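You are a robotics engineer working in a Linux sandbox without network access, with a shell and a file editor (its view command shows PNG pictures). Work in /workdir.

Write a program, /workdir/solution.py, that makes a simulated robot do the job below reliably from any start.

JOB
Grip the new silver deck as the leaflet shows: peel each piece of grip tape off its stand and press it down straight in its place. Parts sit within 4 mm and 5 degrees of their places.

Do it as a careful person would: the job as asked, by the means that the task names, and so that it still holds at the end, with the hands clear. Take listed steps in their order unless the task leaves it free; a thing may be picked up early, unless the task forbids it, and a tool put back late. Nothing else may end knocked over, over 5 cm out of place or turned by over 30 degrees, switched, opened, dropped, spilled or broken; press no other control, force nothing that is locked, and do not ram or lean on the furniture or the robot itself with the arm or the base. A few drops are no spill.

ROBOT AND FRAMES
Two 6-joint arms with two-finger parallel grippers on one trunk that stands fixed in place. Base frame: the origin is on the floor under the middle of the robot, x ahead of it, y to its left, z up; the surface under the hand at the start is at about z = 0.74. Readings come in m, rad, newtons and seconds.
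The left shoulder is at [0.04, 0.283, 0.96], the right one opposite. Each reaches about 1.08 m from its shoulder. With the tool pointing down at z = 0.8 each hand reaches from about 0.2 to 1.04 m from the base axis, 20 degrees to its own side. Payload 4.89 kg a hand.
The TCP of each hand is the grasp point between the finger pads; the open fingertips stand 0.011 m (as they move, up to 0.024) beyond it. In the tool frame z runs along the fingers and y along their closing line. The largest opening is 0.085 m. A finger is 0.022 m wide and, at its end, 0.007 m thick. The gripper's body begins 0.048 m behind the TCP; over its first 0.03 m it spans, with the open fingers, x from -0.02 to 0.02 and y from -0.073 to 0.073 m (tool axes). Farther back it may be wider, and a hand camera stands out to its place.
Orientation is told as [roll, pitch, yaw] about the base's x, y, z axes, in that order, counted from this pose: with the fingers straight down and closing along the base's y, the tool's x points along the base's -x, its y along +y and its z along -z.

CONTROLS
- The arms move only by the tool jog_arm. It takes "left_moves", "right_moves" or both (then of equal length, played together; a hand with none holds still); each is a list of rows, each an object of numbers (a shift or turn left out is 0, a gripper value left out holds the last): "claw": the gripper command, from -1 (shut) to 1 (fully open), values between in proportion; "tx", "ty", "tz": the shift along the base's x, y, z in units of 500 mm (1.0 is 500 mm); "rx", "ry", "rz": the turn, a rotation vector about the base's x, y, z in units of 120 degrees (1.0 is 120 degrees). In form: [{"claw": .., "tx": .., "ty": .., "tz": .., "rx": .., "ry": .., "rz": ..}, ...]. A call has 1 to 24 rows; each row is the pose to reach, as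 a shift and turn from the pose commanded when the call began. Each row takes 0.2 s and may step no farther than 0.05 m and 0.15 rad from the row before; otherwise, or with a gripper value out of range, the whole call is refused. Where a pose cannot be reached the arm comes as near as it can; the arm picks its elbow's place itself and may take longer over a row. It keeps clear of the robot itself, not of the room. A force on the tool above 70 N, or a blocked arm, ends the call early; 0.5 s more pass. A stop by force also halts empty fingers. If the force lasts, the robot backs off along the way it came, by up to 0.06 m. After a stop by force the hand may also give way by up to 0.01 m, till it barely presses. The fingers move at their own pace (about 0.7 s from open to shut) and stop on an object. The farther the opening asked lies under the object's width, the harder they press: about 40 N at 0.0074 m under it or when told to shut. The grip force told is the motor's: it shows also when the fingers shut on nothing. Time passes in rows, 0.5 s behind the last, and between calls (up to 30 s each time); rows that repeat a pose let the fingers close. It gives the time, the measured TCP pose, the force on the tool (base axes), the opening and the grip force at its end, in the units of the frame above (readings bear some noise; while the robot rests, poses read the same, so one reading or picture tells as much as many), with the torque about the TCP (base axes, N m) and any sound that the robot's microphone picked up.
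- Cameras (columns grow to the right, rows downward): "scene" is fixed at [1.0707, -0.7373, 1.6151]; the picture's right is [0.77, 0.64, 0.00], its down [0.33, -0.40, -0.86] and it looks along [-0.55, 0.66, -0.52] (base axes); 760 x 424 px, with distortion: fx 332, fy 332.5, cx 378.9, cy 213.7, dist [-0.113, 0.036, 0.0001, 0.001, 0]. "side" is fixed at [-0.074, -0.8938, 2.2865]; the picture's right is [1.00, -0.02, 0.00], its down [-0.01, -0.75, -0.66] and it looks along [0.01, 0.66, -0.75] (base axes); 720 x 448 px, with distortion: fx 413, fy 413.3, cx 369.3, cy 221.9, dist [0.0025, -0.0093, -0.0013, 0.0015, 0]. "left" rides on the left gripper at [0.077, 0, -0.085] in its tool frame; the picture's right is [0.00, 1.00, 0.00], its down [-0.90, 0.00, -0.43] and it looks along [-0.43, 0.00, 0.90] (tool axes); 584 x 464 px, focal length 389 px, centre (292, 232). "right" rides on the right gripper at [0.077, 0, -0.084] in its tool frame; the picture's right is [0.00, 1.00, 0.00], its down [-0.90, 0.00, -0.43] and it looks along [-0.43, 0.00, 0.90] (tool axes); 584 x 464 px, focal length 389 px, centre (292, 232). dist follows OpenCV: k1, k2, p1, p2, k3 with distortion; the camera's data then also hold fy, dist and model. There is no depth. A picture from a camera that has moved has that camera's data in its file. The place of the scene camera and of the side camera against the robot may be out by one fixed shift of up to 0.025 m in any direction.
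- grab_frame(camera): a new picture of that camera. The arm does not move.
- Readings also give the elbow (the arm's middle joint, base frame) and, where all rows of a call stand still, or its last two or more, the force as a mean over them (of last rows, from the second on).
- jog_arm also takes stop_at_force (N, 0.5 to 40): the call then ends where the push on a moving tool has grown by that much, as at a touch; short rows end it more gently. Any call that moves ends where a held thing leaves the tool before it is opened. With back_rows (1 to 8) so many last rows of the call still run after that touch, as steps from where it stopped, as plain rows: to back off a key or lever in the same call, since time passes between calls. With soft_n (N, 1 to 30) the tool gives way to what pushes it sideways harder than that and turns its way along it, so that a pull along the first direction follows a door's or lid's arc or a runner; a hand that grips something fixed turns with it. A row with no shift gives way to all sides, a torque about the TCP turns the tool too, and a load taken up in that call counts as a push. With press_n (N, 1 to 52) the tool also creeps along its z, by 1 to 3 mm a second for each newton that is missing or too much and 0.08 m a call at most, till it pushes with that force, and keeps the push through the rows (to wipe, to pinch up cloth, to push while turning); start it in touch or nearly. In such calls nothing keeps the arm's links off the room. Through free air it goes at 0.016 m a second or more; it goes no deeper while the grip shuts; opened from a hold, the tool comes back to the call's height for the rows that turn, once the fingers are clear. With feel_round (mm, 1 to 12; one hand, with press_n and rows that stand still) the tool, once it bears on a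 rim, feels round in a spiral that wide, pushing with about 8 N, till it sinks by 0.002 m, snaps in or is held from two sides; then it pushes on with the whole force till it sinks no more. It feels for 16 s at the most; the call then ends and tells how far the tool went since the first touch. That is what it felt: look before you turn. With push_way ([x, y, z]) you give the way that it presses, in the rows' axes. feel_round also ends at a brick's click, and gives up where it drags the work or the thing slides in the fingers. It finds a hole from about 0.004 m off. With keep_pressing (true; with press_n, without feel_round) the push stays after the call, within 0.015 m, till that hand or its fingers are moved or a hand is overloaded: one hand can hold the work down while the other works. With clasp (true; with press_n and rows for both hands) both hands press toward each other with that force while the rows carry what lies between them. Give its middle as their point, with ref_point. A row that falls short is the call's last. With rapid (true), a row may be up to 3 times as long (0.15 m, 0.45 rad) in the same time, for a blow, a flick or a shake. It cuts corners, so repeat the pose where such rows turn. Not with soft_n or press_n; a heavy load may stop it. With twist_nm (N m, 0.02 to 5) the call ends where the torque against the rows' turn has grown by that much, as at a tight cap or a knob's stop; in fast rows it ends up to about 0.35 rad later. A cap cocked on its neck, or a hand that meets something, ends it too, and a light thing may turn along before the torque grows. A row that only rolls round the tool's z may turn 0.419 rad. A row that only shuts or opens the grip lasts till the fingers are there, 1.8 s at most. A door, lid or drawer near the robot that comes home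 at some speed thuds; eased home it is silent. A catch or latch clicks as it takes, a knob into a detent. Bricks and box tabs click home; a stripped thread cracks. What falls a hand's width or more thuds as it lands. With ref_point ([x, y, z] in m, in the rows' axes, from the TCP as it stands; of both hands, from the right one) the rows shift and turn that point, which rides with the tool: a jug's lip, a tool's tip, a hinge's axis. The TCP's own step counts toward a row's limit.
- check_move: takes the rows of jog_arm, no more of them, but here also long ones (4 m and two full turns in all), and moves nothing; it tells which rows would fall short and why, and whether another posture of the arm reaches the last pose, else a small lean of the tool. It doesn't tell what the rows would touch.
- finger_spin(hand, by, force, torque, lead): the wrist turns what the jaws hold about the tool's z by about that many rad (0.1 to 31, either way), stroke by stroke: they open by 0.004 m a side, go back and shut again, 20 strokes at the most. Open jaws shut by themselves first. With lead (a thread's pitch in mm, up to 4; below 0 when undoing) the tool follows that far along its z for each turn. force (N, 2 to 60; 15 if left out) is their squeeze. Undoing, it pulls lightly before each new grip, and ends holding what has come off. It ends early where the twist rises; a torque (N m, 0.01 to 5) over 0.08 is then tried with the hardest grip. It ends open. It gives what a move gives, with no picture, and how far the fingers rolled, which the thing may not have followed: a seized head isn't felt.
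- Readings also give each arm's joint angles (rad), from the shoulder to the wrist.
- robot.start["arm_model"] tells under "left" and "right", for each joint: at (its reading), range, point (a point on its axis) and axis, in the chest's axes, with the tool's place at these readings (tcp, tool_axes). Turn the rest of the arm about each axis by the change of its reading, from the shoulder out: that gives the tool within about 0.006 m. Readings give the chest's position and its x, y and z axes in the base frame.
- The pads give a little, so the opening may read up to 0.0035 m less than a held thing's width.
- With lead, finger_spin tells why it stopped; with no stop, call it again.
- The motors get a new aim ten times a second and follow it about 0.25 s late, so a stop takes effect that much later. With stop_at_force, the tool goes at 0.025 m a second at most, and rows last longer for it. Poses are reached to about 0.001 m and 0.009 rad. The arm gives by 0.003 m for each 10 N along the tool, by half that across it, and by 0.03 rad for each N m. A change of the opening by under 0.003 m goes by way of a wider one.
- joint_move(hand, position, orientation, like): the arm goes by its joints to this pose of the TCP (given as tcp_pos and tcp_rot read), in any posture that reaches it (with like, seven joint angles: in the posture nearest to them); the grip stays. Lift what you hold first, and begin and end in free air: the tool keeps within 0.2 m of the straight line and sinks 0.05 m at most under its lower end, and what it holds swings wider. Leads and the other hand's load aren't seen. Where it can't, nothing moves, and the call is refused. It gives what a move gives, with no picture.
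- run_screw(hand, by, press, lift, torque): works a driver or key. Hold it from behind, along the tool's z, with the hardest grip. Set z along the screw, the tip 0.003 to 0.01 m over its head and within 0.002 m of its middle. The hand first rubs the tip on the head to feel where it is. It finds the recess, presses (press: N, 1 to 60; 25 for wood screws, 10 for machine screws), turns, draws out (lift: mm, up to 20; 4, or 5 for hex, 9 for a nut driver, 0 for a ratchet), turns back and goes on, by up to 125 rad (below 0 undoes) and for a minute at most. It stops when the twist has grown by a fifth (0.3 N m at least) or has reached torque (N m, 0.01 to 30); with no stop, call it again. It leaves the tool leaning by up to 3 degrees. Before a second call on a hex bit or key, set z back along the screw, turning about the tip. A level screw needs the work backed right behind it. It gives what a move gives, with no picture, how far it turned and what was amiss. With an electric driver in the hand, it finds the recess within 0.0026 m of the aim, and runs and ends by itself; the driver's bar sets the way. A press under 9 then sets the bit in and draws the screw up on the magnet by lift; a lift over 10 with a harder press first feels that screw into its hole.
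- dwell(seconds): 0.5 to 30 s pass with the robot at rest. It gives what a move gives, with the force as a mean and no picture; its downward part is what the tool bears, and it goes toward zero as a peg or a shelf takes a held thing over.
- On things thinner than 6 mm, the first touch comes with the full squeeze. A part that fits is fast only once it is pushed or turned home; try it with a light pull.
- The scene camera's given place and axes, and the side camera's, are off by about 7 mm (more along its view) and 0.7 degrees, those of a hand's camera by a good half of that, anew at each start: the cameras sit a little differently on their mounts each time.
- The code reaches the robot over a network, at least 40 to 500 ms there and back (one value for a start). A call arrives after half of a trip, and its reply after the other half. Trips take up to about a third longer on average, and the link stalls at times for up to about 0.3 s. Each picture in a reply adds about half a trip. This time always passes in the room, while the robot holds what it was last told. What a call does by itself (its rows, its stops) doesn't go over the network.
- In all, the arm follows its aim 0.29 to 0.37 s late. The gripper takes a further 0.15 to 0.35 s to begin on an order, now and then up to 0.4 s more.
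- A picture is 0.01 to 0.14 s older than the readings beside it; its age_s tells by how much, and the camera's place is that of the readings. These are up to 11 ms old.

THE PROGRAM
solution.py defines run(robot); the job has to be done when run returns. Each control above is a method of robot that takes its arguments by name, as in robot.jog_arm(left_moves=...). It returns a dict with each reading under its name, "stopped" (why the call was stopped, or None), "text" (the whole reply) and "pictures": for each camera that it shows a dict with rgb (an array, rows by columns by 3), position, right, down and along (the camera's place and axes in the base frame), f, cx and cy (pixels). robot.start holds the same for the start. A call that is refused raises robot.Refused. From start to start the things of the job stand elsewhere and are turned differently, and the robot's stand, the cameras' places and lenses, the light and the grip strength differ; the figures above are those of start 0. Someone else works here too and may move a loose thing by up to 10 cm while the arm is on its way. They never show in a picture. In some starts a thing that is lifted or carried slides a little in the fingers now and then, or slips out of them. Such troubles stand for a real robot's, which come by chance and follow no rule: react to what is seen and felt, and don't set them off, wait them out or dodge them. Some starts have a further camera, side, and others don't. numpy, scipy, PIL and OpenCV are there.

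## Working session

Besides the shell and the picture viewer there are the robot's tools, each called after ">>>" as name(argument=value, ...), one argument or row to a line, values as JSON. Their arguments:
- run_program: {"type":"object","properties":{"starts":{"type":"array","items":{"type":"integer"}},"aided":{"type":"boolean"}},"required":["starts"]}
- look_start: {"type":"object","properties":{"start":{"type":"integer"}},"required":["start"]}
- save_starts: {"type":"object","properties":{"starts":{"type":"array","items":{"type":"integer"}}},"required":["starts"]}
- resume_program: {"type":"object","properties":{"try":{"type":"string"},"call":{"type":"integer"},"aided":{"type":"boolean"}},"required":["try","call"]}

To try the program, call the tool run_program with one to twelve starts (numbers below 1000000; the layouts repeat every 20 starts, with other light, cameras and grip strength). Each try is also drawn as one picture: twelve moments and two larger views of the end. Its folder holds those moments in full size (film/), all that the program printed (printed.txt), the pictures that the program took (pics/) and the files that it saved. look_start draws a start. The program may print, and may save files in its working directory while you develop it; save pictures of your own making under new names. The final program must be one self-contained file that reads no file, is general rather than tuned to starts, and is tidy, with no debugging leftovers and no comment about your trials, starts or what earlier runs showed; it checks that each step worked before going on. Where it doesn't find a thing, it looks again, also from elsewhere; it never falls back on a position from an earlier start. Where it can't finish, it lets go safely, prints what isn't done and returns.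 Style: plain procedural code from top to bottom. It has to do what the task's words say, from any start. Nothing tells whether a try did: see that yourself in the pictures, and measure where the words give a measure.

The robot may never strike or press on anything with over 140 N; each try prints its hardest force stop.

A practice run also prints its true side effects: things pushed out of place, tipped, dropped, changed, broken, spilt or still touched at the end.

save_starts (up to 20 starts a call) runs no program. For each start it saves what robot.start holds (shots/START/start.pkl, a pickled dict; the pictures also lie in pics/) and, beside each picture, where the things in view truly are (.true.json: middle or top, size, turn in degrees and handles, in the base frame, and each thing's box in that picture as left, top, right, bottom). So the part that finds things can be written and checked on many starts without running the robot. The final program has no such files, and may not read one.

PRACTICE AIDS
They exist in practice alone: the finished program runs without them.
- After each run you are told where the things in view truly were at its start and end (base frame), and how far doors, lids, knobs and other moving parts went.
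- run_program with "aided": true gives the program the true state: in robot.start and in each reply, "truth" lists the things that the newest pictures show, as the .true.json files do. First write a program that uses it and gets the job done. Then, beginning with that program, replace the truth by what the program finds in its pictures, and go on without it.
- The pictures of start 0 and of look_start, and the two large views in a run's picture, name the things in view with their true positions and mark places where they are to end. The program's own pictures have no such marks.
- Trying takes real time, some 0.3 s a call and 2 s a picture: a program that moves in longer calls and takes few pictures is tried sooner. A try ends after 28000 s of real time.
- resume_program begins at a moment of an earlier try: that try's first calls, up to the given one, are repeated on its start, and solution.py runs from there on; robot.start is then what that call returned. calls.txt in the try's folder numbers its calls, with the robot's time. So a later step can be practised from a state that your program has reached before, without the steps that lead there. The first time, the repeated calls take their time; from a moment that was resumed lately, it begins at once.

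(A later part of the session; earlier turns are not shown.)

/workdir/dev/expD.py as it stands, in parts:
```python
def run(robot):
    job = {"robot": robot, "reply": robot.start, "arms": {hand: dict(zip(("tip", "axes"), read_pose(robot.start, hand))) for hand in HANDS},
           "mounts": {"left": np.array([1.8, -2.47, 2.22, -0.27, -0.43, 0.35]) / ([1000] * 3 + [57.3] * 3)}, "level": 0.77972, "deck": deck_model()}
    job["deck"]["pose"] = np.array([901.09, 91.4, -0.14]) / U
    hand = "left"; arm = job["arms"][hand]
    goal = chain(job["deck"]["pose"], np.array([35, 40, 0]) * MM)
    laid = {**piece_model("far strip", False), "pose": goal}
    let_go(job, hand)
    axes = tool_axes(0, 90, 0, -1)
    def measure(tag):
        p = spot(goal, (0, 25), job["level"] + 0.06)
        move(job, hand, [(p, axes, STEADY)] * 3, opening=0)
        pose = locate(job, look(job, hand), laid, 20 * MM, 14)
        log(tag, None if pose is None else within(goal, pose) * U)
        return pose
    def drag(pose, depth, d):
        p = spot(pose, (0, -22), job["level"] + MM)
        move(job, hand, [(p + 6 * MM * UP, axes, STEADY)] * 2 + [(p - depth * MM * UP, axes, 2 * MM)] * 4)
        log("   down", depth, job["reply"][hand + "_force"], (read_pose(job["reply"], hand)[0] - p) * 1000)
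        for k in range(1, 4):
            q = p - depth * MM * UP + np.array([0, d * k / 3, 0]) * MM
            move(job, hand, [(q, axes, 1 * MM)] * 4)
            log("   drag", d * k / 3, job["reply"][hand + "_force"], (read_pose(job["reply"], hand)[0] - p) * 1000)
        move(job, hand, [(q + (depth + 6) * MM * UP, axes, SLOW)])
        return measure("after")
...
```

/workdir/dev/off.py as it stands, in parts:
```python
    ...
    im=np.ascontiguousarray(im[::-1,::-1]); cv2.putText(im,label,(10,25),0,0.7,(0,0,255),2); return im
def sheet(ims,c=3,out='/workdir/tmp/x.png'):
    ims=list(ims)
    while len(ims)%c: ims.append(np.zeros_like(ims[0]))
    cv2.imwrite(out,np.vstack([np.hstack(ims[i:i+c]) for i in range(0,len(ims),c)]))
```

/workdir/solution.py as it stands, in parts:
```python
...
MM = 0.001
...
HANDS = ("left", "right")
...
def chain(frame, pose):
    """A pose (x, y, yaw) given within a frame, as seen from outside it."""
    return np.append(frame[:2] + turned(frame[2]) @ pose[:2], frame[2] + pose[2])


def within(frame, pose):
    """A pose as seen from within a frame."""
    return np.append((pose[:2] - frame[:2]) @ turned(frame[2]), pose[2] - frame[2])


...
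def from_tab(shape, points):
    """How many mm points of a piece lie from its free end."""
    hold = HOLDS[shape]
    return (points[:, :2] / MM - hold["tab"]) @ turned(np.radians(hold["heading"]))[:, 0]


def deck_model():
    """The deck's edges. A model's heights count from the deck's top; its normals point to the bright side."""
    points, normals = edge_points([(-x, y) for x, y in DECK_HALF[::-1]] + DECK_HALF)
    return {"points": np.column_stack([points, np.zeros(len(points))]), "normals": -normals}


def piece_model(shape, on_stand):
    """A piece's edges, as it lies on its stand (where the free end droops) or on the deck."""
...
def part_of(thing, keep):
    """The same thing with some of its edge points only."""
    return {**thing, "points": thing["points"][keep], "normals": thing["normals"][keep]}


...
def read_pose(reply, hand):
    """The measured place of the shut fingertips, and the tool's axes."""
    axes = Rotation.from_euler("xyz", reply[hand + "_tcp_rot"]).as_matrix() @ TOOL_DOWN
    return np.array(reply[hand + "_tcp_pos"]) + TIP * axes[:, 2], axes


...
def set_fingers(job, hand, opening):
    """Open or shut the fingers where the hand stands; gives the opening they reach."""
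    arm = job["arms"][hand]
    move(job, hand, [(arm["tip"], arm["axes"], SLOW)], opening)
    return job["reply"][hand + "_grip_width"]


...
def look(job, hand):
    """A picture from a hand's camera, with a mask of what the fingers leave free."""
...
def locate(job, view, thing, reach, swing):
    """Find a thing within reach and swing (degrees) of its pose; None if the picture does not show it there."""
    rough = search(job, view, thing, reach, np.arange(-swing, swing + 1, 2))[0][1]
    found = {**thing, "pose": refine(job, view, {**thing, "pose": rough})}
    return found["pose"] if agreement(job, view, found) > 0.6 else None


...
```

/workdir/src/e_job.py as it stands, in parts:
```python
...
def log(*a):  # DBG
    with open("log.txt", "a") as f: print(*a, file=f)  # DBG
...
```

```bash
cd /workdir; cp dev/sol_021.py solution.py; cat runs/024_start17/log.txt
```

```text
first [-0.33 -0.07  0.19]
STOP left None [0.1, 0.4, 0.3] ['left hand out of reach, approached as far as the arm can: row 5 (row 5: joint 3 at its end (1 is at the shoulder); short by 0.013 m and 0.0 rad)']
   down 1 [0.1, 0.4, 0.3] [-2.06 17.54 21.48]
STOP left None [-0.4, -0.1, 0.2] ['left hand out of reach, approached as far as the arm can: row 22 (row 22: joint 3 at its end (1 is at the shoulder); short by 0.003 m and 0.0 rad)']
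   drag 2.0 [-0.4, -0.1, 0.2] [-3.81  6.86  5.88]
STOP left None [0.3, 0.4, 1.4] ['left hand out of reach, approached as far as the arm can: row 8 (row 8: joint 3 at its end (1 is at the shoulder); short by 0.003 m and 0.0 rad)']
   drag 4.0 [0.3, 0.4, 1.4] [-3.06  5.61 -0.02]
   drag 6.0 [-1.5, -1.6, 3.0] [-3.31  5.81 -0.12]
STOP left None [-2.2, -1.2, 4.8] ['left hand out of reach, approached as far as the arm can: row 1 (row 1: joint 3 at its end (1 is at the shoulder); short by 0.005 m and 0.0 rad)']
after [-0.26 -0.08  0.06]
STOP left None [-0.3, -0.4, -0.1] ['left hand out of reach, approached as far as the arm can: row 4 (row 4: joint 3 at its end (1 is at the shoulder); short by 0.012 m and 0.0 rad)']
   down 3 [-0.3, -0.4, -0.1] [-2.25 24.52 29.08]
STOP left None [-0.4, 1.0, -1.4] ['left hand out of reach, approached as far as the arm can: row 4 (row 4: joint 3 at its end (1 is at the shoulder); short by 0.003 m and 0.0 rad)']
   drag -2.0 [-0.4, 1.0, -1.4] [-3.73  7.69  8.98]
STOP left None [0.7, 0.8, -0.2] ['left hand out of reach, approached as far as the arm can: row 10 (row 10: joint 3 at its end (1 is at the shoulder); short by 0.003 m and 0.0 rad)']
   drag -4.0 [0.7, 0.8, -0.2] [-3.98  3.69  3.08]
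STOP left None [-0.1, -0.4, -0.6] ['left hand out of reach, approached as far as the arm can: row 6 (row 6: joint 3 at its end (1 is at the shoulder); short by 0.003 m and 0.0 rad)']
   drag -6.0 [-0.1, -0.4, -0.6] [-3.51  1.57  0.78]
STOP left None [-0.3, 0.7, 0.6] ['left hand out of reach, approached as far as the arm can: row 1 (row 1: joint 3 at its end (1 is at the shoulder); short by 0.003 m and 0.0 rad)']
after [-0.46 -0.19  0.1 ]
STOP left None [-0.7, -0.4, 0.2] ['left hand out of reach, approached as far as the arm can: row 5 (row 5: joint 3 at its end (1 is at the shoulder); short by 0.014 m and 0.0 rad)']
   down 6 [-0.7, -0.4, 0.2] [-2.49 15.98 24.48]
STOP left None [0.2, 0.3, -1.1] ['left hand out of reach, approached as far as the arm can: row 3 (row 3: joint 3 at its end (1 is at the shoulder); short by 0.003 m and 0.0 rad)']
   drag 2.0 [0.2, 0.3, -1.1] [-2.37  6.98  0.38]
STOP left None [0.0, 1.6, 10.7] ['left hand out of reach, approached as far as the arm can: row 9 (row 9: joint 3 at its end (1 is at the shoulder); short by 0.003 m and 0.0 rad)']
   drag 4.0 [0.0, 1.6, 10.7] [-2.47  6.88 -0.02]
   drag 6.0 [0.3, 2.8, 21.2] [-2.52  6.73 -0.12]
STOP left None [-1.4, 3.4, 20.7] ['left hand out of reach, approached as far as the arm can: row 1 (row 1: joint 3 at its end (1 is at the shoulder); short by 0.005 m and 0.0 rad)']
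after [-0.44 -0.48  0.09]
  press 70 9.0 [-7.8, 0.1, 28.0]
  press 70 7.4 [4.9, -5.4, 25.2]
  press 70 6.9 [5.2, -1.6, 23.5]
  press 70 7.1 [-3.0, -14.3, 26.5]
pressed [ 0.42 -1.86  0.11]
STOP left None [0.4, -0.4, -0.3] ['left hand out of reach, approached as far as the arm can: row 4 (row 4: joint 3 at its end (1 is at the shoulder); short by 0.013 m and 0.0 rad)']
   down 1 [0.4, -0.4, -0.3] [-4.61 24.62 21.68]
STOP left None [0.3, 0.4, 0.4] ['left hand out of reach, approached as far as the arm can: row 16 (row 16: joint 3 at its end (1 is at the shoulder); short by 0.003 m and 0.0 rad)']
   drag -2.0 [0.3, 0.4, 0.4] [-3.84 14.47 11.48]
STOP left None [0.0, -0.1, 0.3] ['left hand out of reach, approached as far as the arm can: row 13 (row 13: joint 3 at its end (1 is at the shoulder); short by 0.003 m and 0.0 rad)']
   drag -4.0 [0.0, -0.1, 0.3] [-4.22  6.33  4.68]
STOP left None [-0.3, 0.0, -0.3] ['left hand out of reach, approached as far as the arm can: row 6 (row 6: joint 3 at its end (1 is at the shoulder); short by 0.003 m and 0.0 rad)']
   drag -6.0 [-0.3, 0.0, -0.3] [-3.93  2.87  2.78]
STOP left None [-0.3, 0.1, 0.7] ['left hand out of reach, approached as far as the arm can: row 2 (row 2: joint 3 at its end (1 is at the shoulder); short by 0.005 m and 0.017 rad)']
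after [0.26 0.16 0.01]
STOP left None [0.9, 0.0, 0.4] ['left hand out of reach, approached as far as the arm can: row 4 (row 4: joint 3 at its end (1 is at the shoulder); short by 0.012 m and 0.0 rad)']
   down 3 [0.9, 0.0, 0.4] [-3.18 24.38 34.08]
STOP left None [-0.4, -1.0, -0.2] ['left hand out of reach, approached as far as the arm can: row 23 (row 23: joint 3 at its end (1 is at the shoulder); short by 0.003 m and 0.0 rad)']
   drag 2.0 [-0.4, -1.0, -0.2] [-3.04 13.68 13.68]
STOP left None [0.6, -0.1, 1.8] ['left hand out of reach, approached as far as the arm can: row 17 (row 17: joint 3 at its end (1 is at the shoulder); short by 0.003 m and 0.0 rad)']
   drag 4.0 [0.6, -0.1, 1.8] [-2.96  6.38 -0.12]
STOP left None [1.3, -0.6, 2.3] ['left hand out of reach, approached as far as the arm can: row 4 (row 4: joint 3 at its end (1 is at the shoulder); short by 0.003 m and 0.0 rad)']
   drag 6.0 [1.3, -0.6, 2.3] [-2.96  6.38 -0.22]
STOP left None [0.5, 0.2, -0.1] ['left hand out of reach, approached as far as the arm can: row 2 (row 2: joint 3 at its end (1 is at the shoulder); short by 0.005 m and 0.017 rad)']
after [0.35 0.43 0.04]
STOP left None [-0.6, 0.6, -0.3] ['left hand out of reach, approached as far as the arm can: row 4 (row 4: joint 3 at its end (1 is at the shoulder); short by 0.013 m and 0.0 rad)']
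   down 6 [-0.6, 0.6, -0.3] [-2.83 23.69 31.78]
STOP left None [0.2, 0.2, 0.0] ['left hand out of reach, approached as far as the arm can: row 22 (row 22: joint 3 at its end (1 is at the shoulder); short by 0.003 m and 0.0 rad)']
   drag -2.0 [0.2, 0.2, 0.0] [-2.56 13.29 14.38]
STOP left None [-0.8, -0.5, -0.2] ['left hand out of reach, approached as far as the arm can: row 15 (row 15: joint 3 at its end (1 is at the shoulder); short by 0.003 m and 0.0 rad)']
   drag -4.0 [-0.8, -0.5, -0.2] [-4.36  4.29  3.68]
STOP left None [1.3, 1.4, 2.4] ['left hand out of reach, approached as far as the arm can: row 8 (row 8: joint 3 at its end (1 is at the shoulder); short by 0.003 m and 0.0 rad)']
   drag -6.0 [1.3, 1.4, 2.4] [-4.31  2.21 -0.12]
STOP left None [-0.2, 1.2, 0.0] ['left hand out of reach, approached as far as the arm can: row 2 (row 2: joint 3 at its end (1 is at the shoulder); short by 0.006 m and 0.017 rad)']
after [ 0.23  0.31 -0.01]
```

```bash
cd /workdir && sed -i 's/axes = tool_axes(0, 90, 0, -1)/axes = tool_axes(0, 70, 0, -1)/; s/p = spot(pose, (0, -22), job\["level"\] + MM)/p = spot(pose, (0, -22), job["level"] + MM) - 7 * MM * axes[:, 1]/' dev/expD.py && cat dev/sol_021.py dev/expD.py > solution.py
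```

```text
(no output)
```

>>> resume_program(
  try="021_start17",
  call=60,
)

```text
start 17: the program ran to its end; ended at 289 s after 56 calls; force stops 0; side effects: none; picture: runs/025_start17/film.png
truly, at the start (base frame, m): black grip tape strip middle [0.722, 0.267, 0.812], turned -90.0 degrees; black grip tape strip middle [0.72, 0.172, 0.812], turned -90.0 degrees; blue grip tape heel piece middle [0.721, -0.212, 0.811], turned -90.0 degrees; black grip tape chevron middle [0.721, 0.072, 0.811], turned -90.0 degrees; blue grip tape chevron middle [0.721, -0.398, 0.811], turned -90.0 degrees; red grip tape chevron middle [0.721, -0.116, 0.811], turned -90.0 degrees; blue grip tape chevron middle [0.721, -0.492, 0.811], turned -90.0 degrees; black grip tape chevron middle [0.721, -0.304, 0.811], turned -90.0 degrees; blue grip tape toe piece middle [0.721, -0.021, 0.811], turned -90.0 degrees; grip tape kit board middle [0.816, -0.12, 0.776], turned -90.0 degrees
truly, at the end (base frame, m): black grip tape strip middle [0.87, 0.131, 0.78], turned -90.0 degrees; black grip tape strip middle [0.932, 0.132, 0.78], turned -90.0 degrees; blue grip tape heel piece middle [0.721, -0.212, 0.811], turned -90.0 degrees; black grip tape chevron middle [0.721, 0.072, 0.811], turned -90.0 degrees; blue grip tape chevron middle [0.721, -0.398, 0.811], turned -90.0 degrees; red grip tape chevron middle [0.721, -0.116, 0.811], turned -90.0 degrees; blue grip tape chevron middle [0.721, -0.492, 0.811], turned -90.0 degrees; black grip tape chevron middle [0.721, -0.304, 0.811], turned -90.0 degrees; blue grip tape toe piece middle [0.721, -0.022, 0.811], turned -90.0 degrees; paste pot middle [0.976, 0.415, 0.761], turned -100.0 degrees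; lube dropper middle [1.076, 0.41, 0.779], turned 90.0 degrees; grip tape kit board middle [0.816, -0.12, 0.776], turned -90.0 degrees; grip tape leaflet middle [1.104, -0.145, 0.873], turned -86.0 degrees; new silver scooter deck middle [0.901, -0.141, 0.856], turned -90.0 degrees; teal stunt peg middle [1.166, 0.41, 0.765], turned 90.0 degrees; teal stunt peg middle [1.226, 0.42, 0.765], turned 90.0 degrees
```

```bash
cd /workdir; cp dev/sol_021.py solution.py; cut -c1-100 runs/025_start17/log.txt
```

```text
first [-0.4  -0.09  0.12]
   down 1 [0.2, 0.2, 1.5] [-0.19 -0.05 -1.11]
   drag 2.0 [-0.4, -2.3, 2.7] [-0.14  2.23 -1.13]
   drag 4.0 [-0.3, -2.3, 2.6] [ 0.16  3.83 -1.33]
   drag 6.0 [0.5, -2.2, 3.7] [-0.29  5.43 -1.11]
after [-0.45 -0.06  0.15]
   down 3 [-0.7, 0.0, 3.3] [-0.17  0.9  -1.35]
   drag -2.0 [-1.0, 4.6, 5.0] [ 0.16 -0.09 -1.44]
   drag -4.0 [0.3, 3.8, 4.0] [ 0.1  -2.09 -1.23]
   drag -6.0 [1.6, 2.9, 3.9] [-0.5  -4.09 -1.23]
after [-0.58 -0.11  0.14]
   down 6 [-4.8, 0.1, 8.6] [-0.63  0.5  -1.45]
   drag 2.0 [0.5, -3.7, 7.9] [-0.62  0.52 -1.41]
   drag 4.0 [0.6, -6.8, 7.4] [-0.47  1.14 -1.22]
   drag 6.0 [-2.0, -8.5, 8.1] [-0.27  2.84 -1.12]
after [-0.22 -0.03  0.16]
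  press 70 9.0 [-4.9, 1.3, 13.5]
  press 70 13.2 [-4.6, 3.6, 19.0]
  press 70 15.2 [-1.6, 1.8, 21.2]
  press 70 16.3 [-3.0, 1.3, 24.8]
  press 70 16.0 [-5.5, 4.1, 23.1]
pressed [-0.05 -0.33  0.12]
   down 1 [-0.1, -0.6, 0.5] [-0.86  0.77 -0.95]
   drag -2.0 [-0.7, -0.3, -0.1] [-1.   -0.63 -1.17]
   drag -4.0 [-0.5, 1.0, 2.3] [-0.2  -2.98 -0.97]
   drag -6.0 [0.3, 2.2, 3.2] [-0.1  -5.18 -1.27]
after [-0.18 -0.27  0.16]
   down 3 [-1.2, 0.5, 4.1] [-0.64  0.01 -1.35]
   drag 2.0 [0.4, -2.7, 3.8] [-0.8   0.73 -1.33]
   drag 4.0 [-1.4, -3.4, 4.3] [-0.52  2.28 -1.24]
   drag 6.0 [-1.5, -2.9, 5.4] [-0.52  5.14 -1.24]
after [-0.25 -0.36  0.15]
   down 6 [-2.5, 0.6, 7.6] [-0.22  0.91 -1.33]
   drag -2.0 [0.3, 5.7, 7.3] [-0.16  0.9  -1.41]
   drag -4.0 [-1.3, 6.8, 8.5] [ 0.2  -0.39 -1.63]
   drag -6.0 [0.4, 6.0, 6.3] [ 0.54 -2.99 -1.51]
after [-0.2  -0.36  0.16]
```

View /workdir/runs/019_start6/seq0.png

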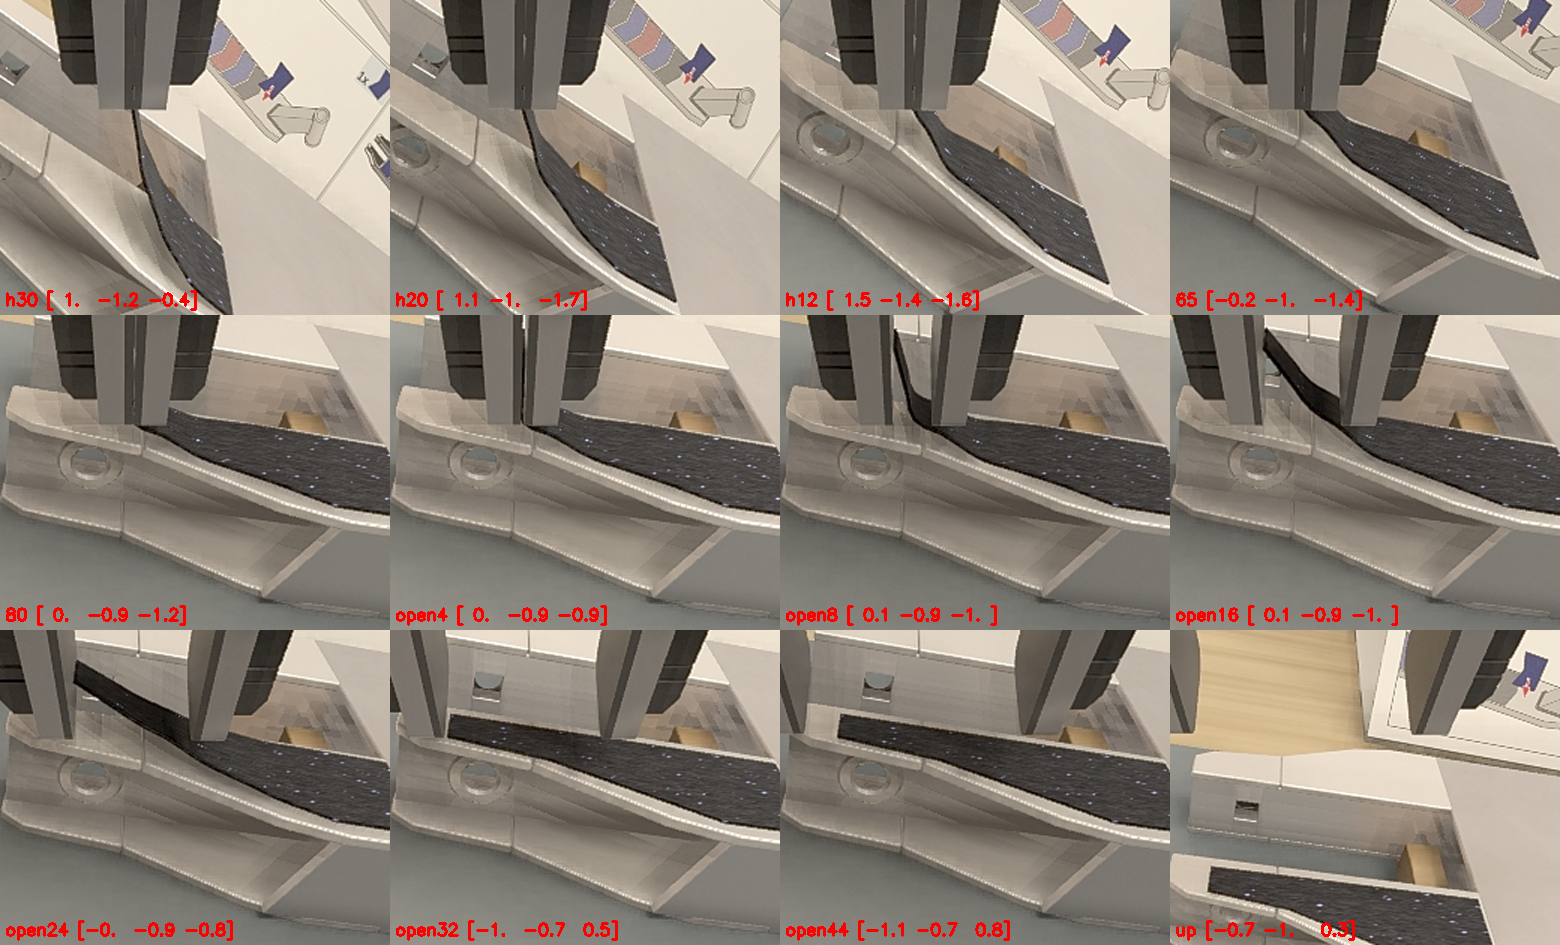

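```bash
cd /workdir && cat > dev/tab.py <<'EOF'
import sys,re,glob,numpy as np
np.set_printoptions(precision=1,suppress=True,linewidth=220,sign=' ')
def vecs(l): return [np.array([float(x) for x in m.replace(',',' ').split()]) for m in re.findall(r'\[([^\]]*)\]',l)]
for d in sorted(glob.glob('runs/%s_start*'%sys.argv[1]),key=lambda d:int(d.split('start')[1])):
    first=[];jump=[];F=[];n=[];g=[];k=-1
    for l in open(d+'/log.txt'):
        if l.startswith('  grip'): gg=l.split()[-3][0]+l.split()[-2]
        if l.startswith('  hover'): lays=[];k+=1
        elif l.startswith('  lay'): lays.append(vecs(l))
        elif l.startswith('  released'):
            a=(lambda v:-v[1]) if k<2 else (lambda v:v[0])
            first.append(a(lays[0][0])); jump.append(a(vecs(l)[0]-lays[-1][0])); F.append(a(lays[-1][1])); n.append(len(lays)); g.append(gg)
    print(d[9:].ljust(8),'first',np.array(first),'jump',np.array(jump)); print('         F    ',np.array(F),n,' '.join(g))
EOF
python3 dev/tab.py 021
```

```text
start0   first [ 0.5  0.2  0.3  0.6 -0.5  0.8 -1.1  0.5 -1.2] jump [-0.2 -0.1  0.2  0.1  0.2  0.   0.4  0.1  0.2]
         F     [-0.3  0.3  6.   5.9  3.4  8.   2.4  4.1  2.5] [2, 2, 1, 1, 1, 1, 1, 1, 2] l25 l25 l0 l0 r-15 l0 r-25 r0 r0
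start3   first [ 1.1  1.8  0.7 -0.9  1.   4.2  1.7  1.5  1. ] jump [-0.3 -0.   0.9  0.7  0.7  0.7  0.8  0.8  0.1]
         F     [ 1.7 -0.6  5.9  1.8  7.5  3.8  5.6  7.   5.3] [1, 2, 1, 1, 4, 2, 2, 2, 3] l25 l25 l0 l0 l0 l0 l0 l0 r0
start4   first [ 1.1  1.9  2.4  1.8  1.2 -2.1  0.9 -2.5  0.6] jump [-0.7 -0.1  0.2  0.2 -0.2 -0.5 -0.2  5.1 -0.6]
         F     [-0.2 -1.2  7.1  4.3  4.2  1.6  7.8  4.5  9.3] [1, 2, 4, 2, 3, 2, 1, 2, 1] l25 l25 l0 l0 r0 r0 r0 r0 r0
start5   first [ 0.8  0.7  1.5  1.1  0.3  0.6 -2.1 -1.2  1.8] jump [-0.2 -0.1  1.   0.7  0.7 -0.1 -0.4 -0.2  0.1]
         F     [ 0.5 -0.8  9.1  6.6  7.1  7.  -0.3  3.3  8.9] [1, 2, 2, 1, 1, 1, 2, 1, 2] l25 l25 l0 l0 l0 l0 r0 r0 r0
start8   first [ 1.4  1.1  1.   4.5  0.7  0.6  0.8 -0.2 -1.2] jump [-0.2 -0.  -0.  -0.2 -0.3 -0.4 -0.2 -0.1  0.2]
         F     [ 1.9 -0.6  9.2  4.2  6.4  7.4  8.5  7.1  0.6] [2, 1, 2, 2, 1, 1, 1, 1, 1] l25 l25 l0 l0 r-15 r0 r-35 r0 r0
start11  first [-0.1  1.5  1.   1.7  0.4  1.9 -1.   5.   1.7] jump [-0.2 -0.6 -0.  -0.2 -0.1 -0.  -0.2 -0.2 -0.9]
         F     [-0.4  2.   6.4  5.3  3.2  7.9 -0.1 -4.6  9.3] [1, 2, 1, 2, 1, 3, 1, 4, 2] l25 l25 l0 l0 r-25 r0 r-35 r-15 r0
start12  first [ 1.2  1.5 -1.1 -1.7 -1.6  1.6 -0.5 -1.6 -0.7] jump [-0.4 -1.  -0.1 -0.4 -0.   0.3  0.1 -0.   0.2]
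         F     [-0.2  2.7  0.6  3.7  4.   1.8  6.1  7.2  5. ] [1, 4, 2, 3, 2, 5, 1, 2, 2] l25 l25 l0 l0 r0 r0 r0 r0 r0
start13  first [ 2.2 -0.   3.9  0.9  0.3 -1.3  2.1  2.8  1.2] jump [-0.4 -0.   0.   0.5 -0.4 -0.5 -0.1 -0.1 -0.5]
         F     [ 2.   0.2  0.3  6.8  3.8 -0.4  6.2  9.2  5.6] [2, 1, 4, 1, 1, 1, 3, 2, 3] l25 l25 l0 l0 r0 l0 r0 r0 r0
start15  first [ 0.5  1.8 -0.1  3.3  1.3  0.9  1.3  1.2  0.9] jump [-0.3 -0.2  0.2  0.   0.3 -3.3 -0.   0.  -0.2]
         F     [-0.6 -0.7  4.2  3.1  1.3  7.7  0.7  5.2  4. ] [1, 2, 1, 3, 1, 2, 1, 2, 1] l25 l25 l0 l0 r-15 l0 r-25 r0 r0
start17  first [ 1.   0.9  0.5  0.7 -0.7 -1.6  3.7 -0.   0.4] jump [ 0.   4.5  0.2  0.2  0.3  0.5  0.7  0.9  0.7]
         F     [-1.6  0.7  6.   0.   3.8  6.3  4.2  6.7  4.4] [1, 1, 2, 2, 1, 3, 2, 1, 3] l25 l25 l0 l0 r0 r0 r0 r0 r0
start18  first [ 1.4  1.1 -0.7  0.7 -2.6 -0.2  1.4  0.7  2.7] jump [-0.5 -0.4  0.1 -0.1  0.2 -0.  -0.1  0.1 -0.1]
         F     [ 1.7  0.2 -1.   7.7  6.9  7.1  2.6  5.3  7.6] [1, 1, 2, 1, 2, 1, 1, 2, 2] l25 l25 l0 l0 l0 l0 r0 r0 r0
start19  first [ 0.3  1.2  0.4 -1.5 -0.8 -1.3 -1.   0.  -0.6] jump [-0.4 -0.5  0.4  0.1 -0.3  0.1  0.2  0.2  0.2]
         F     [ 0.2  1.   5.3  8.6  2.5  8.3  3.5  4.8  4.9] [1, 2, 1, 3, 1, 3, 1, 1, 1] l25 l25 l0 l0 l0 l0 r0 r0 r0
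```

```bash
cd /workdir && cat > dev/tab2.py <<'EOF'
import sys,re,glob,numpy as np
np.set_printoptions(precision=1,suppress=True,linewidth=220,sign=' ')
def vecs(l): return [np.array([float(x) for x in m.replace(',',' ').split()]) for m in re.findall(r'\[([^\]]*)\]',l)]
A=[]
for d in sorted(glob.glob('runs/%s_start*'%sys.argv[1]),key=lambda d:int(d.split('start')[1])):
    k=-1
    for l in open(d+'/log.txt'):
        if l.startswith('  hover'): lays=[];k+=1;aim=np.zeros(3)
        elif l.startswith('  lay'): v=vecs(l); lays.append([v[0]-aim,v[1]]); aim=aim-0.8*v[0]
        elif l.startswith('  end'): lays[-1].append(vecs(l)[-1])
        elif l.startswith('  released') and k>=2:
            A+=[np.concatenate(x) for x in lays]
            if len(lays)>2 or abs(lays[0][0][0])>2.5: print(d[9:].ljust(8),k,' | '.join('e%5.1f F%5.1f %4.1f arm%5.1f %4.1f'%(x[0][0],x[1][0],x[1][2],x[2][0],x[2][2]) for x in lays))
A=np.array(A); print(A.mean(0),A.std(0)); np.set_printoptions(precision=2); print(np.corrcoef(A.T))
import matplotlib; matplotlib.use('Agg'); import matplotlib.pyplot as P
f,a=P.subplots(1,3,figsize=(15,5)); a[0].scatter(A[:,0]-A[:,6],A[:,3]); a[0].set_xlabel('piece-arm x'); a[0].set_ylabel('Fx'); a[1].scatter(A[:,3],A[:,5]); a[1].set_xlabel('Fx'); a[1].set_ylabel('Fz'); a[2].scatter(A[:,8],A[:,3]); a[2].set_xlabel('arm z'); f.savefig('tmp/x.png')
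EOF
python3 dev/tab2.py 021
```

```text
start3   4 e  1.0 F  7.0  0.4 arm  2.6  0.6 | e -1.6 F  1.8  1.2 arm -0.3  1.3 | e  2.6 F  7.7  2.2 arm  3.3  2.0 | e  3.0 F  7.5  3.2 arm  3.1  2.6
start3   5 e  4.2 F  3.8  4.3 arm  2.0  3.7 | e  4.7 F  3.8  7.0 arm  1.6  3.7
start3   8 e  1.0 F  2.9  7.0 arm  1.7  3.3 | e  4.4 F  5.6  4.7 arm  2.0  2.8 | e  4.7 F  5.3  4.5 arm  1.5  3.3Traceback (most recent call last):
  File "/workdir/dev/tab2.py", line 9, in <module>
    elif l.startswith('  lay'): v=vecs(l); lays.append([v[0]-aim,v[1]]); aim=aim-0.8*v[0]
                                                                 ~^^^
IndexError: list index out of range
```

```bash
cd /workdir && grep -H -B3 -A4 "lay None" runs/021_start*/log.txt | cut -c1-170; sed -i "s/elif l.startswith('  lay'): v=/elif l.startswith('  lay None'): pass\n        elif l.startswith('  lay'): v=/" dev/tab2.py; python3 dev/tab2.py 021
```

```text
runs/021_start4/log.txt-  end [ 2.38 -0.05  0.5 ] deck [-0.2  -0.71  0.1 ] 0.87 1.0 [ 2.45 -0.04  3.16]
runs/021_start4/log.txt-  lay [ 2.61 -1.86 -0.08] 0.0016 [8.7, -2.8, 5.7]
runs/021_start4/log.txt-  end [ 2.62 -1.91  0.02] deck [-0.18 -0.55  0.13] 0.91 1.0 [ 2.77 -1.79  3.27]
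runs/021_start4/log.txt:  lay None 0.0009 [2.3, -0.9, 8.8]
runs/021_start4/log.txt-  lay [ 0.35  0.2  -0.23] 0.0017 [7.1, -0.6, 3.4]
runs/021_start4/log.txt-  end [ 0.34  0.28 -0.3 ] deck [-0.65 -0.4   0.23] 0.89 1.0 [ 2.48 -0.46  3.88]
runs/021_start4/log.txt-  released [ 0.52 -0.21 -0.23]
runs/021_start4/log.txt-  press 90 9.0 [-3.6, 2.2, 16.5]
start3   4 e  1.0 F  7.0  0.4 arm  2.6  0.6 | e -1.6 F  1.8  1.2 arm -0.3  1.3 | e  2.6 F  7.7  2.2 arm  3.3  2.0 | e  3.0 F  7.5  3.2 arm  3.1  2.6
start3   5 e  4.2 F  3.8  4.3 arm  2.0  3.7 | e  4.7 F  3.8  7.0 arm  1.6  3.7
start3   8 e  1.0 F  2.9  7.0 arm  1.7  3.3 | e  4.4 F  5.6  4.7 arm  2.0  2.8 | e  4.7 F  5.3  4.5 arm  1.5  3.3
start4   2 e  2.4 F  8.5  5.1 arm  2.5  3.2 | e  4.5 F  8.7  5.7 arm  2.8  3.3 | e  4.3 F  7.1  3.4 arm  2.5  3.9
start4   4 e  1.2 F 10.7  1.6 arm  2.5  2.4 | e  3.1 F  9.7  2.3 arm  3.6  3.1 | e  1.4 F  4.2  6.6 arm  2.3  3.7
start8   3 e  4.5 F  6.6  5.2 arm  2.1  3.6 | e  4.9 F  4.2  5.3 arm  1.0  3.6
start11  5 e  1.9 F  6.1  3.3 arm  2.4  1.8 | e  3.6 F 10.2  2.3 arm  3.4  2.3 | e  2.6 F  7.9  3.5 arm  2.4  3.3
start11  7 e  5.0 F  5.8  4.7 arm  1.4  3.5 | e  5.8 F  2.6  6.5 arm  0.8  3.7 | e  7.7 F  1.0  4.4 arm  0.3  3.5 | e  8.2 F -4.6  9.1 arm -0.2  4.6
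start12  3 e -1.7 F -0.8  5.3 arm -0.3  2.6 | e  2.9 F 13.6  4.1 arm  3.8  3.0 | e  0.9 F  3.7  7.6 arm  1.8  3.5
start12  5 e  1.6 F  6.5  6.7 arm  2.6  4.2 | e  4.7 F 10.0  4.4 arm  3.9  4.8 | e  2.1 F  4.8  7.8 arm  2.4  5.8 | e  5.5 F  7.4  6.5 arm  2.7  5.3 | e  5.9 F  1.8  8.8 arm  1.1  5.4
start13  2 e  3.9 F  5.3  4.6 arm  2.4  3.5 | e  2.5 F  4.4  6.3 arm  0.7  3.8 | e  5.0 F  3.3  4.6 arm  0.5  3.3 | e  6.0 F  0.3  8.9 arm  0.7  4.0
start13  6 e  2.1 F  7.4  3.0 arm  2.0  1.5 | e  3.8 F  8.1  3.1 arm  3.0  2.1 | e  3.9 F  6.2  4.8 arm  3.3  2.6
start13  7 e  2.8 F  4.9  2.6 arm  2.5  1.9 | e  3.7 F  9.2  1.0 arm  3.2  2.3
start13  8 e  1.2 F  3.3 -0.1 arm  1.8  1.9 | e -1.0 F  1.7 -0.1 arm -0.2  0.6 | e  0.8 F  5.6  0.2 arm  1.2  1.2
start15  3 e  3.3 F  7.2  1.4 arm  3.4  1.1 | e  0.6 F  3.2  3.9 arm  1.4  1.6 | e  1.2 F  3.1  5.0 arm  1.8  1.9
start17  5 e -1.6 F  2.4  1.7 arm  0.7 -0.1 | e  0.8 F  7.4  0.4 arm  3.2  0.3 | e  0.9 F  6.3  3.3 arm  2.5  1.3
start17  6 e  3.7 F  7.6  6.4 arm  2.4  3.6 | e  2.6 F  4.2  7.7 arm  1.3  4.5
start17  8 e  0.4 F  7.0 -0.4 arm  2.9  0.8 | e -2.5 F  1.1  1.2 arm  0.1  1.2 | e -1.1 F  4.4  4.0 arm  1.3  1.6
start18  4 e -2.6 F  0.0  1.7 arm -1.3 -0.3 | e -2.1 F  6.9 -0.4 arm  1.2  0.6
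start18  8 e  2.7 F  8.3  4.5 arm  2.2  2.8 | e  3.4 F  7.6  6.6 arm  3.0  3.2
start19  3 e -1.5 F  2.2  2.6 arm  0.3  0.3 | e  2.5 F  9.6  1.6 arm  3.6  1.3 | e  2.9 F  8.6  3.2 arm  2.5  1.7
start19  5 e -1.3 F  2.8  1.7 arm  0.6  0.5 | e  1.1 F  6.7  2.9 arm  2.6  0.8 | e  2.1 F  8.3  3.1 arm  2.9  1.6
[ 1.2 -0.1  0.1  5.  -0.   2.6  1.7 -0.   1.8] [ 2.1  1.   0.3  3.   1.6  2.3  1.1  0.7  1.3]
[[ 1.   -0.08  0.11  0.32 -0.09  0.52  0.51  0.05  0.67]
 [-0.08  1.    0.18 -0.14  0.14 -0.04 -0.13  0.22 -0.07]
 [ 0.11  0.18  1.   -0.01  0.05 -0.1  -0.02 -0.08 -0.08]
 [ 0.32 -0.14 -0.01  1.   -0.11 -0.11  0.8   0.02  0.23]
 [-0.09  0.14  0.05 -0.11  1.   -0.03 -0.09  0.35 -0.03]
 [ 0.52 -0.04 -0.1  -0.11 -0.03  1.   -0.   -0.08  0.8 ]
 [ 0.51 -0.13 -0.02  0.8  -0.09 -0.    1.    0.19  0.22]
 [ 0.05  0.22 -0.08  0.02  0.35 -0.08  0.19  1.   -0.06]
 [ 0.67 -0.07 -0.08  0.23 -0.03  0.8   0.22 -0.06  1.  ]]Traceback (most recent call last):
  File "/workdir/dev/tab2.py", line 16, in <module>
    import matplotlib; matplotlib.use('Agg'); import matplotlib.pyplot as P
    ^^^^^^^^^^^^^^^^^
ModuleNotFoundError: No module named 'matplotlib'
```

```bash
cd /workdir && grep -B3 "released \[-2.9" runs/021_start15/log.txt | cut -c1-140; cat > dev/expE.py <<'EOF'

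def crop(view, label):
    im = np.clip(255 * (view["rgb"][::-1, ::-1, ::-1] / 255.) ** 0.6 * 1.05, 0, 255).astype(np.uint8)
    im = cv2.resize(np.ascontiguousarray(im[110:230, 230:480]), None, fx=1.2, fy=1.2, interpolation=cv2.INTER_CUBIC)
    cv2.putText(im, label, (5, 138), 0, 0.5, (0, 0, 255), 1)
    return im

def run(robot):
    job = {"robot": robot, "reply": robot.start, "arms": {hand: dict(zip(("tip", "axes"), read_pose(robot.start, hand))) for hand in HANDS},
           "mounts": {"left": np.array([1.8, -2.47, 2.22, -0.27, -0.43, 0.35]) / ([1000] * 3 + [57.3] * 3)}, "level": 0.77972, "deck": deck_model()}
    job["deck"]["pose"] = np.array([901.09, 91.4, -0.14]) / U
    hand = "left"; arm = job["arms"][hand]; ims = []
    goal = chain(job["deck"]["pose"], np.array([35, 40, 0]) * MM)
    model = {**piece_model("far strip", False), "pose": goal}
    flat = part_of(model, from_tab("far strip", model["points"]) > 45)
    for k in range(40):
        f0 = job["reply"][hand + "_force"]; w0 = job["reply"][hand + "_grip_width"]
        set_fingers(job, hand, 0.01)
        view = look(job, hand); pose = locate(job, view, flat, 16 * MM, 6)
        e = None if pose is None else (within(goal, pose) * U).round(1)
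        log(k, e, w0, f0, job["reply"][hand + "_force"], (read_pose(job["reply"], hand)[0] - arm["tip"]) * 1000)
        ims.append(crop(view, "%d %s" % (k, e)))
        set_fingers(job, hand, 0)
    cv2.imwrite("seq.png", np.vstack([np.hstack(ims[i:i + 5]) for i in range(0, len(ims), 5)]))
EOF
cat dev/sol_021.py dev/expE.py > solution.py
```

```text
(no output)
```

>>> resume_program(
  try="021_start17",
  call=60,
)

```text
start 17: the program ran to its end; ended at 322 s after 120 calls; force stops 0; side effects: gt tail far is still touched; picture: runs/026_start17/film.png
truly, at the start (base frame, m): black grip tape strip middle [0.722, 0.267, 0.812], turned -90.0 degrees; black grip tape strip middle [0.72, 0.172, 0.812], turned -90.0 degrees; blue grip tape heel piece middle [0.721, -0.212, 0.811], turned -90.0 degrees; black grip tape chevron middle [0.721, 0.072, 0.811], turned -90.0 degrees; blue grip tape chevron middle [0.721, -0.398, 0.811], turned -90.0 degrees; red grip tape chevron middle [0.721, -0.116, 0.811], turned -90.0 degrees; blue grip tape chevron middle [0.721, -0.492, 0.811], turned -90.0 degrees; black grip tape chevron middle [0.721, -0.304, 0.811], turned -90.0 degrees; blue grip tape toe piece middle [0.721, -0.021, 0.811], turned -90.0 degrees; grip tape kit board middle [0.816, -0.12, 0.776], turned -90.0 degrees
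truly, at the end (base frame, m): black grip tape strip middle [0.869, 0.131, 0.78], turned -90.0 degrees; black grip tape strip middle [0.943, 0.155, 0.788], turned -11.0 degrees; blue grip tape heel piece middle [0.721, -0.212, 0.811], turned -90.0 degrees; black grip tape chevron middle [0.721, 0.072, 0.811], turned -90.0 degrees; blue grip tape chevron middle [0.721, -0.398, 0.811], turned -90.0 degrees; red grip tape chevron middle [0.721, -0.116, 0.811], turned -90.0 degrees; blue grip tape chevron middle [0.721, -0.492, 0.811], turned -90.0 degrees; black grip tape chevron middle [0.721, -0.304, 0.811], turned -90.0 degrees; blue grip tape toe piece middle [0.721, -0.022, 0.811], turned -90.0 degrees; paste pot middle [0.976, 0.415, 0.761], turned -100.0 degrees; lube dropper middle [1.076, 0.41, 0.779], turned 90.0 degrees; grip tape kit board middle [0.816, -0.12, 0.776], turned -90.0 degrees; grip tape leaflet middle [1.104, -0.145, 0.873], turned -86.0 degrees; new silver scooter deck middle [0.901, -0.141, 0.856], turned -90.0 degrees; teal stunt peg middle [1.166, 0.41, 0.765], turned 90.0 degrees; teal stunt peg middle [1.226, 0.42, 0.765], turned 90.0 degrees
```

```bash
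cd /workdir; cp dev/sol_021.py solution.py; cut -c1-120 runs/026_start17/log.txt
```

```text
0 [-0.3 -0.6  0.1] 0.001 [0.1, 0.6, 0.0] [-1.3, -0.3, 0.0] [-0.17  0.09  0.01]
1 [-0.5 -0.8  0.2] 0.0007 [0.2, 0.1, -0.3] [0.0, -0.9, -0.1] [-0.27 -0.01 -0.39]
2 [-0.7 -0.8  0.3] 0.001 [0.2, 0.9, -0.1] [-0.2, 0.3, 0.4] [-0.27  0.22 -0.29]
3 [-0.8  1.3  0.3] 0.001 [-0.4, 0.3, -0.3] [0.7, -0.2, 0.1] [-0.27 -0.13 -0.2 ]
4 [-0.1  0.6  0.2] 0.0008 [0.2, 1.8, 0.9] [0.3, -0.8, 0.3] [-0.66  0.18 -0.98]
5 [-0.5  0.7  0.2] 0.0009 [0.3, 0.9, 0.4] [-1.0, 1.1, -0.3] [-0.55  0.55 -0.79]
6 [-0.4  0.6  0. ] 0.0007 [-0.4, -0.4, -0.1] [-0.4, -0.4, 0.2] [-0.55  0.55 -0.69]
7 [-0.9  1.1  0.1] 0.0006 [0.3, 0.4, 0.7] [-0.6, 0.4, 0.5] [-0.55  0.5  -0.68]
8 [-1.8  4.6 -3.1] 0.0009 [-0.9, -0.6, 0.0] [-0.4, 0.3, 0.0] [-0.55  0.2  -0.71]
9 [-2.1 11.3 -3.1] 0.0012 [-0.4, 5.0, 3.5] [-0.9, 2.8, 3.3] [-0.55  3.67  3.69]
10 [-1.7 11.4 -2.9] 0.001 [-4.6, 3.4, 6.9] [-0.1, 0.8, -0.1] [-0.77  3.26  6.05]
11 [-1.7 11.1 -2.5] 0.0011 [0.2, -4.8, 0.0] [0.3, 1.0, 0.3] [-1.1  -0.26  5.4 ]
12 [-1.3 12.6 -1.1] 0.0008 [-0.8, -0.2, 0.5] [-0.8, 0.7, -0.9] [-1.1  -0.16  5.5 ]
13 [-1.2 12.6 -1.1] 0.001 [-0.8, 0.0, 0.5] [1.5, 0.9, -0.9] [-1.2  -0.16  5.5 ]
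14 [-1.  14.8 -1.1] 0.0007 [-0.2, -0.4, 0.3] [0.5, 0.3, -0.1] [-1.2  -0.16  5.5 ]
15 [-0.6 14.7 -1.3] 0.0008 [1.2, 0.2, 0.5] [0.3, 0.2, -0.5] [-1.2  -0.06  5.6 ]
16 [-0.6 14.9 -1.6] 0.0009 [0.0, -0.4, 0.4] [0.3, -0.7, 0.9] [-1.2  -0.06  5.5 ]
17 [-0.5 14.9 -1.6] 0.0006 [0.6, 0.2, 0.0] [-0.6, 0.4, 0.5] [-1.2  -0.06  5.5 ]
18 [-0.5 14.9 -1.7] 0.001 [-0.2, 0.0, 0.5] [-0.4, 0.0, 0.6] [-1.2  -0.06  5.5 ]
19 [-0.8 14.8 -1.1] 0.0008 [-0.2, -0.2, -0.8] [0.0, 0.4, -0.7] [-1.2  -0.16  5.5 ]
20 [-0.5  7.6 -2.5] 0.0007 [-0.4, -0.6, 0.1] [-0.6, 0.2, 0.3] [-1.29 -0.06  5.48]
21 [-1.3 13.3 -0.8] 0.0008 [-0.6, -0.4, 0.5] [0.3, 1.5, 0.4] [-1.37  0.12  5.9 ]
22 [-0.2 13.5 -1. ] 0.0007 [-0.3, -0.2, -0.2] [0.0, -0.4, 0.7] [-1.59  0.12  5.89]
23 [-0.  13.6 -1.4] 0.0009 [0.5, 0.1, 0.0] [0.1, 0.3, -0.4] [-1.59  0.12  5.89]
24 [-0.  13.6 -1.4] 0.0008 [0.2, -0.1, 0.1] [-0.4, 0.3, 0.0] [-1.59  0.12  5.79]
25 [ 0.  13.5 -1.3] 0.0007 [-0.3, -0.5, 0.2] [0.2, -0.1, 0.1] [-1.79  0.22  5.89]
26 [ 0.1 13.5 -1.6] 0.0008 [1.1, 0.6, 0.4] [-0.5, 0.4, -0.1] [-1.69  0.09  5.79]
27 [ 2.5 15.7 -1.8] 0.0009 [0.5, -0.3, -0.8] [-0.3, 0.5, 0.7] [-1.28  0.11  5.59]
28 None 0.0008 [0.5, 0.3, 0.0] [0.1, 0.0, -0.4] [-1.28  0.11  5.59]
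29 None 0.0009 [0.5, 2.3, 3.5] [0.0, -0.5, -0.3] [-1.68 -0.    5.59]
30 None 0.0007 [-0.7, 0.0, 0.2] [0.3, 0.3, 0.0] [-1.58 -0.    5.59]
31 None 0.0007 [-0.1, -0.8, 0.0] [-0.2, 0.3, 0.9] [-1.58 -0.    5.69]
32 None 0.0008 [-0.4, -0.9, 0.3] [-0.3, -0.9, 0.2] [-1.58  0.1   5.59]
33 None 0.0005 [-0.1, 0.0, -0.2] [-0.3, 0.3, 0.0] [-1.58  0.1   5.59]
34 None 0.0009 [0.0, -0.2, 0.2] [-0.3, 0.2, 0.0] [-1.58  0.1   5.59]
35 None 0.001 [-0.9, -0.3, 0.4] [0.5, 0.6, 0.3] [-1.58  0.1   5.69]
36 None 0.0007 [-0.2, -0.3, 1.0] [-0.4, 0.6, -0.2] [-1.3   0.1   5.83]
37 None 0.0007 [0.1, -0.9, 0.9] [-0.9, 0.5, 0.3] [-1.3   0.1   5.83]
38 None 0.0009 [0.5, -0.2, 0.7] [-1.0, -1.0, -0.7] [-1.3   0.1   5.83]
39 None 0.001 [-0.6, 0.6, 0.9] [0.0, -0.5, -0.4] [-1.3   0.1   5.73]
```

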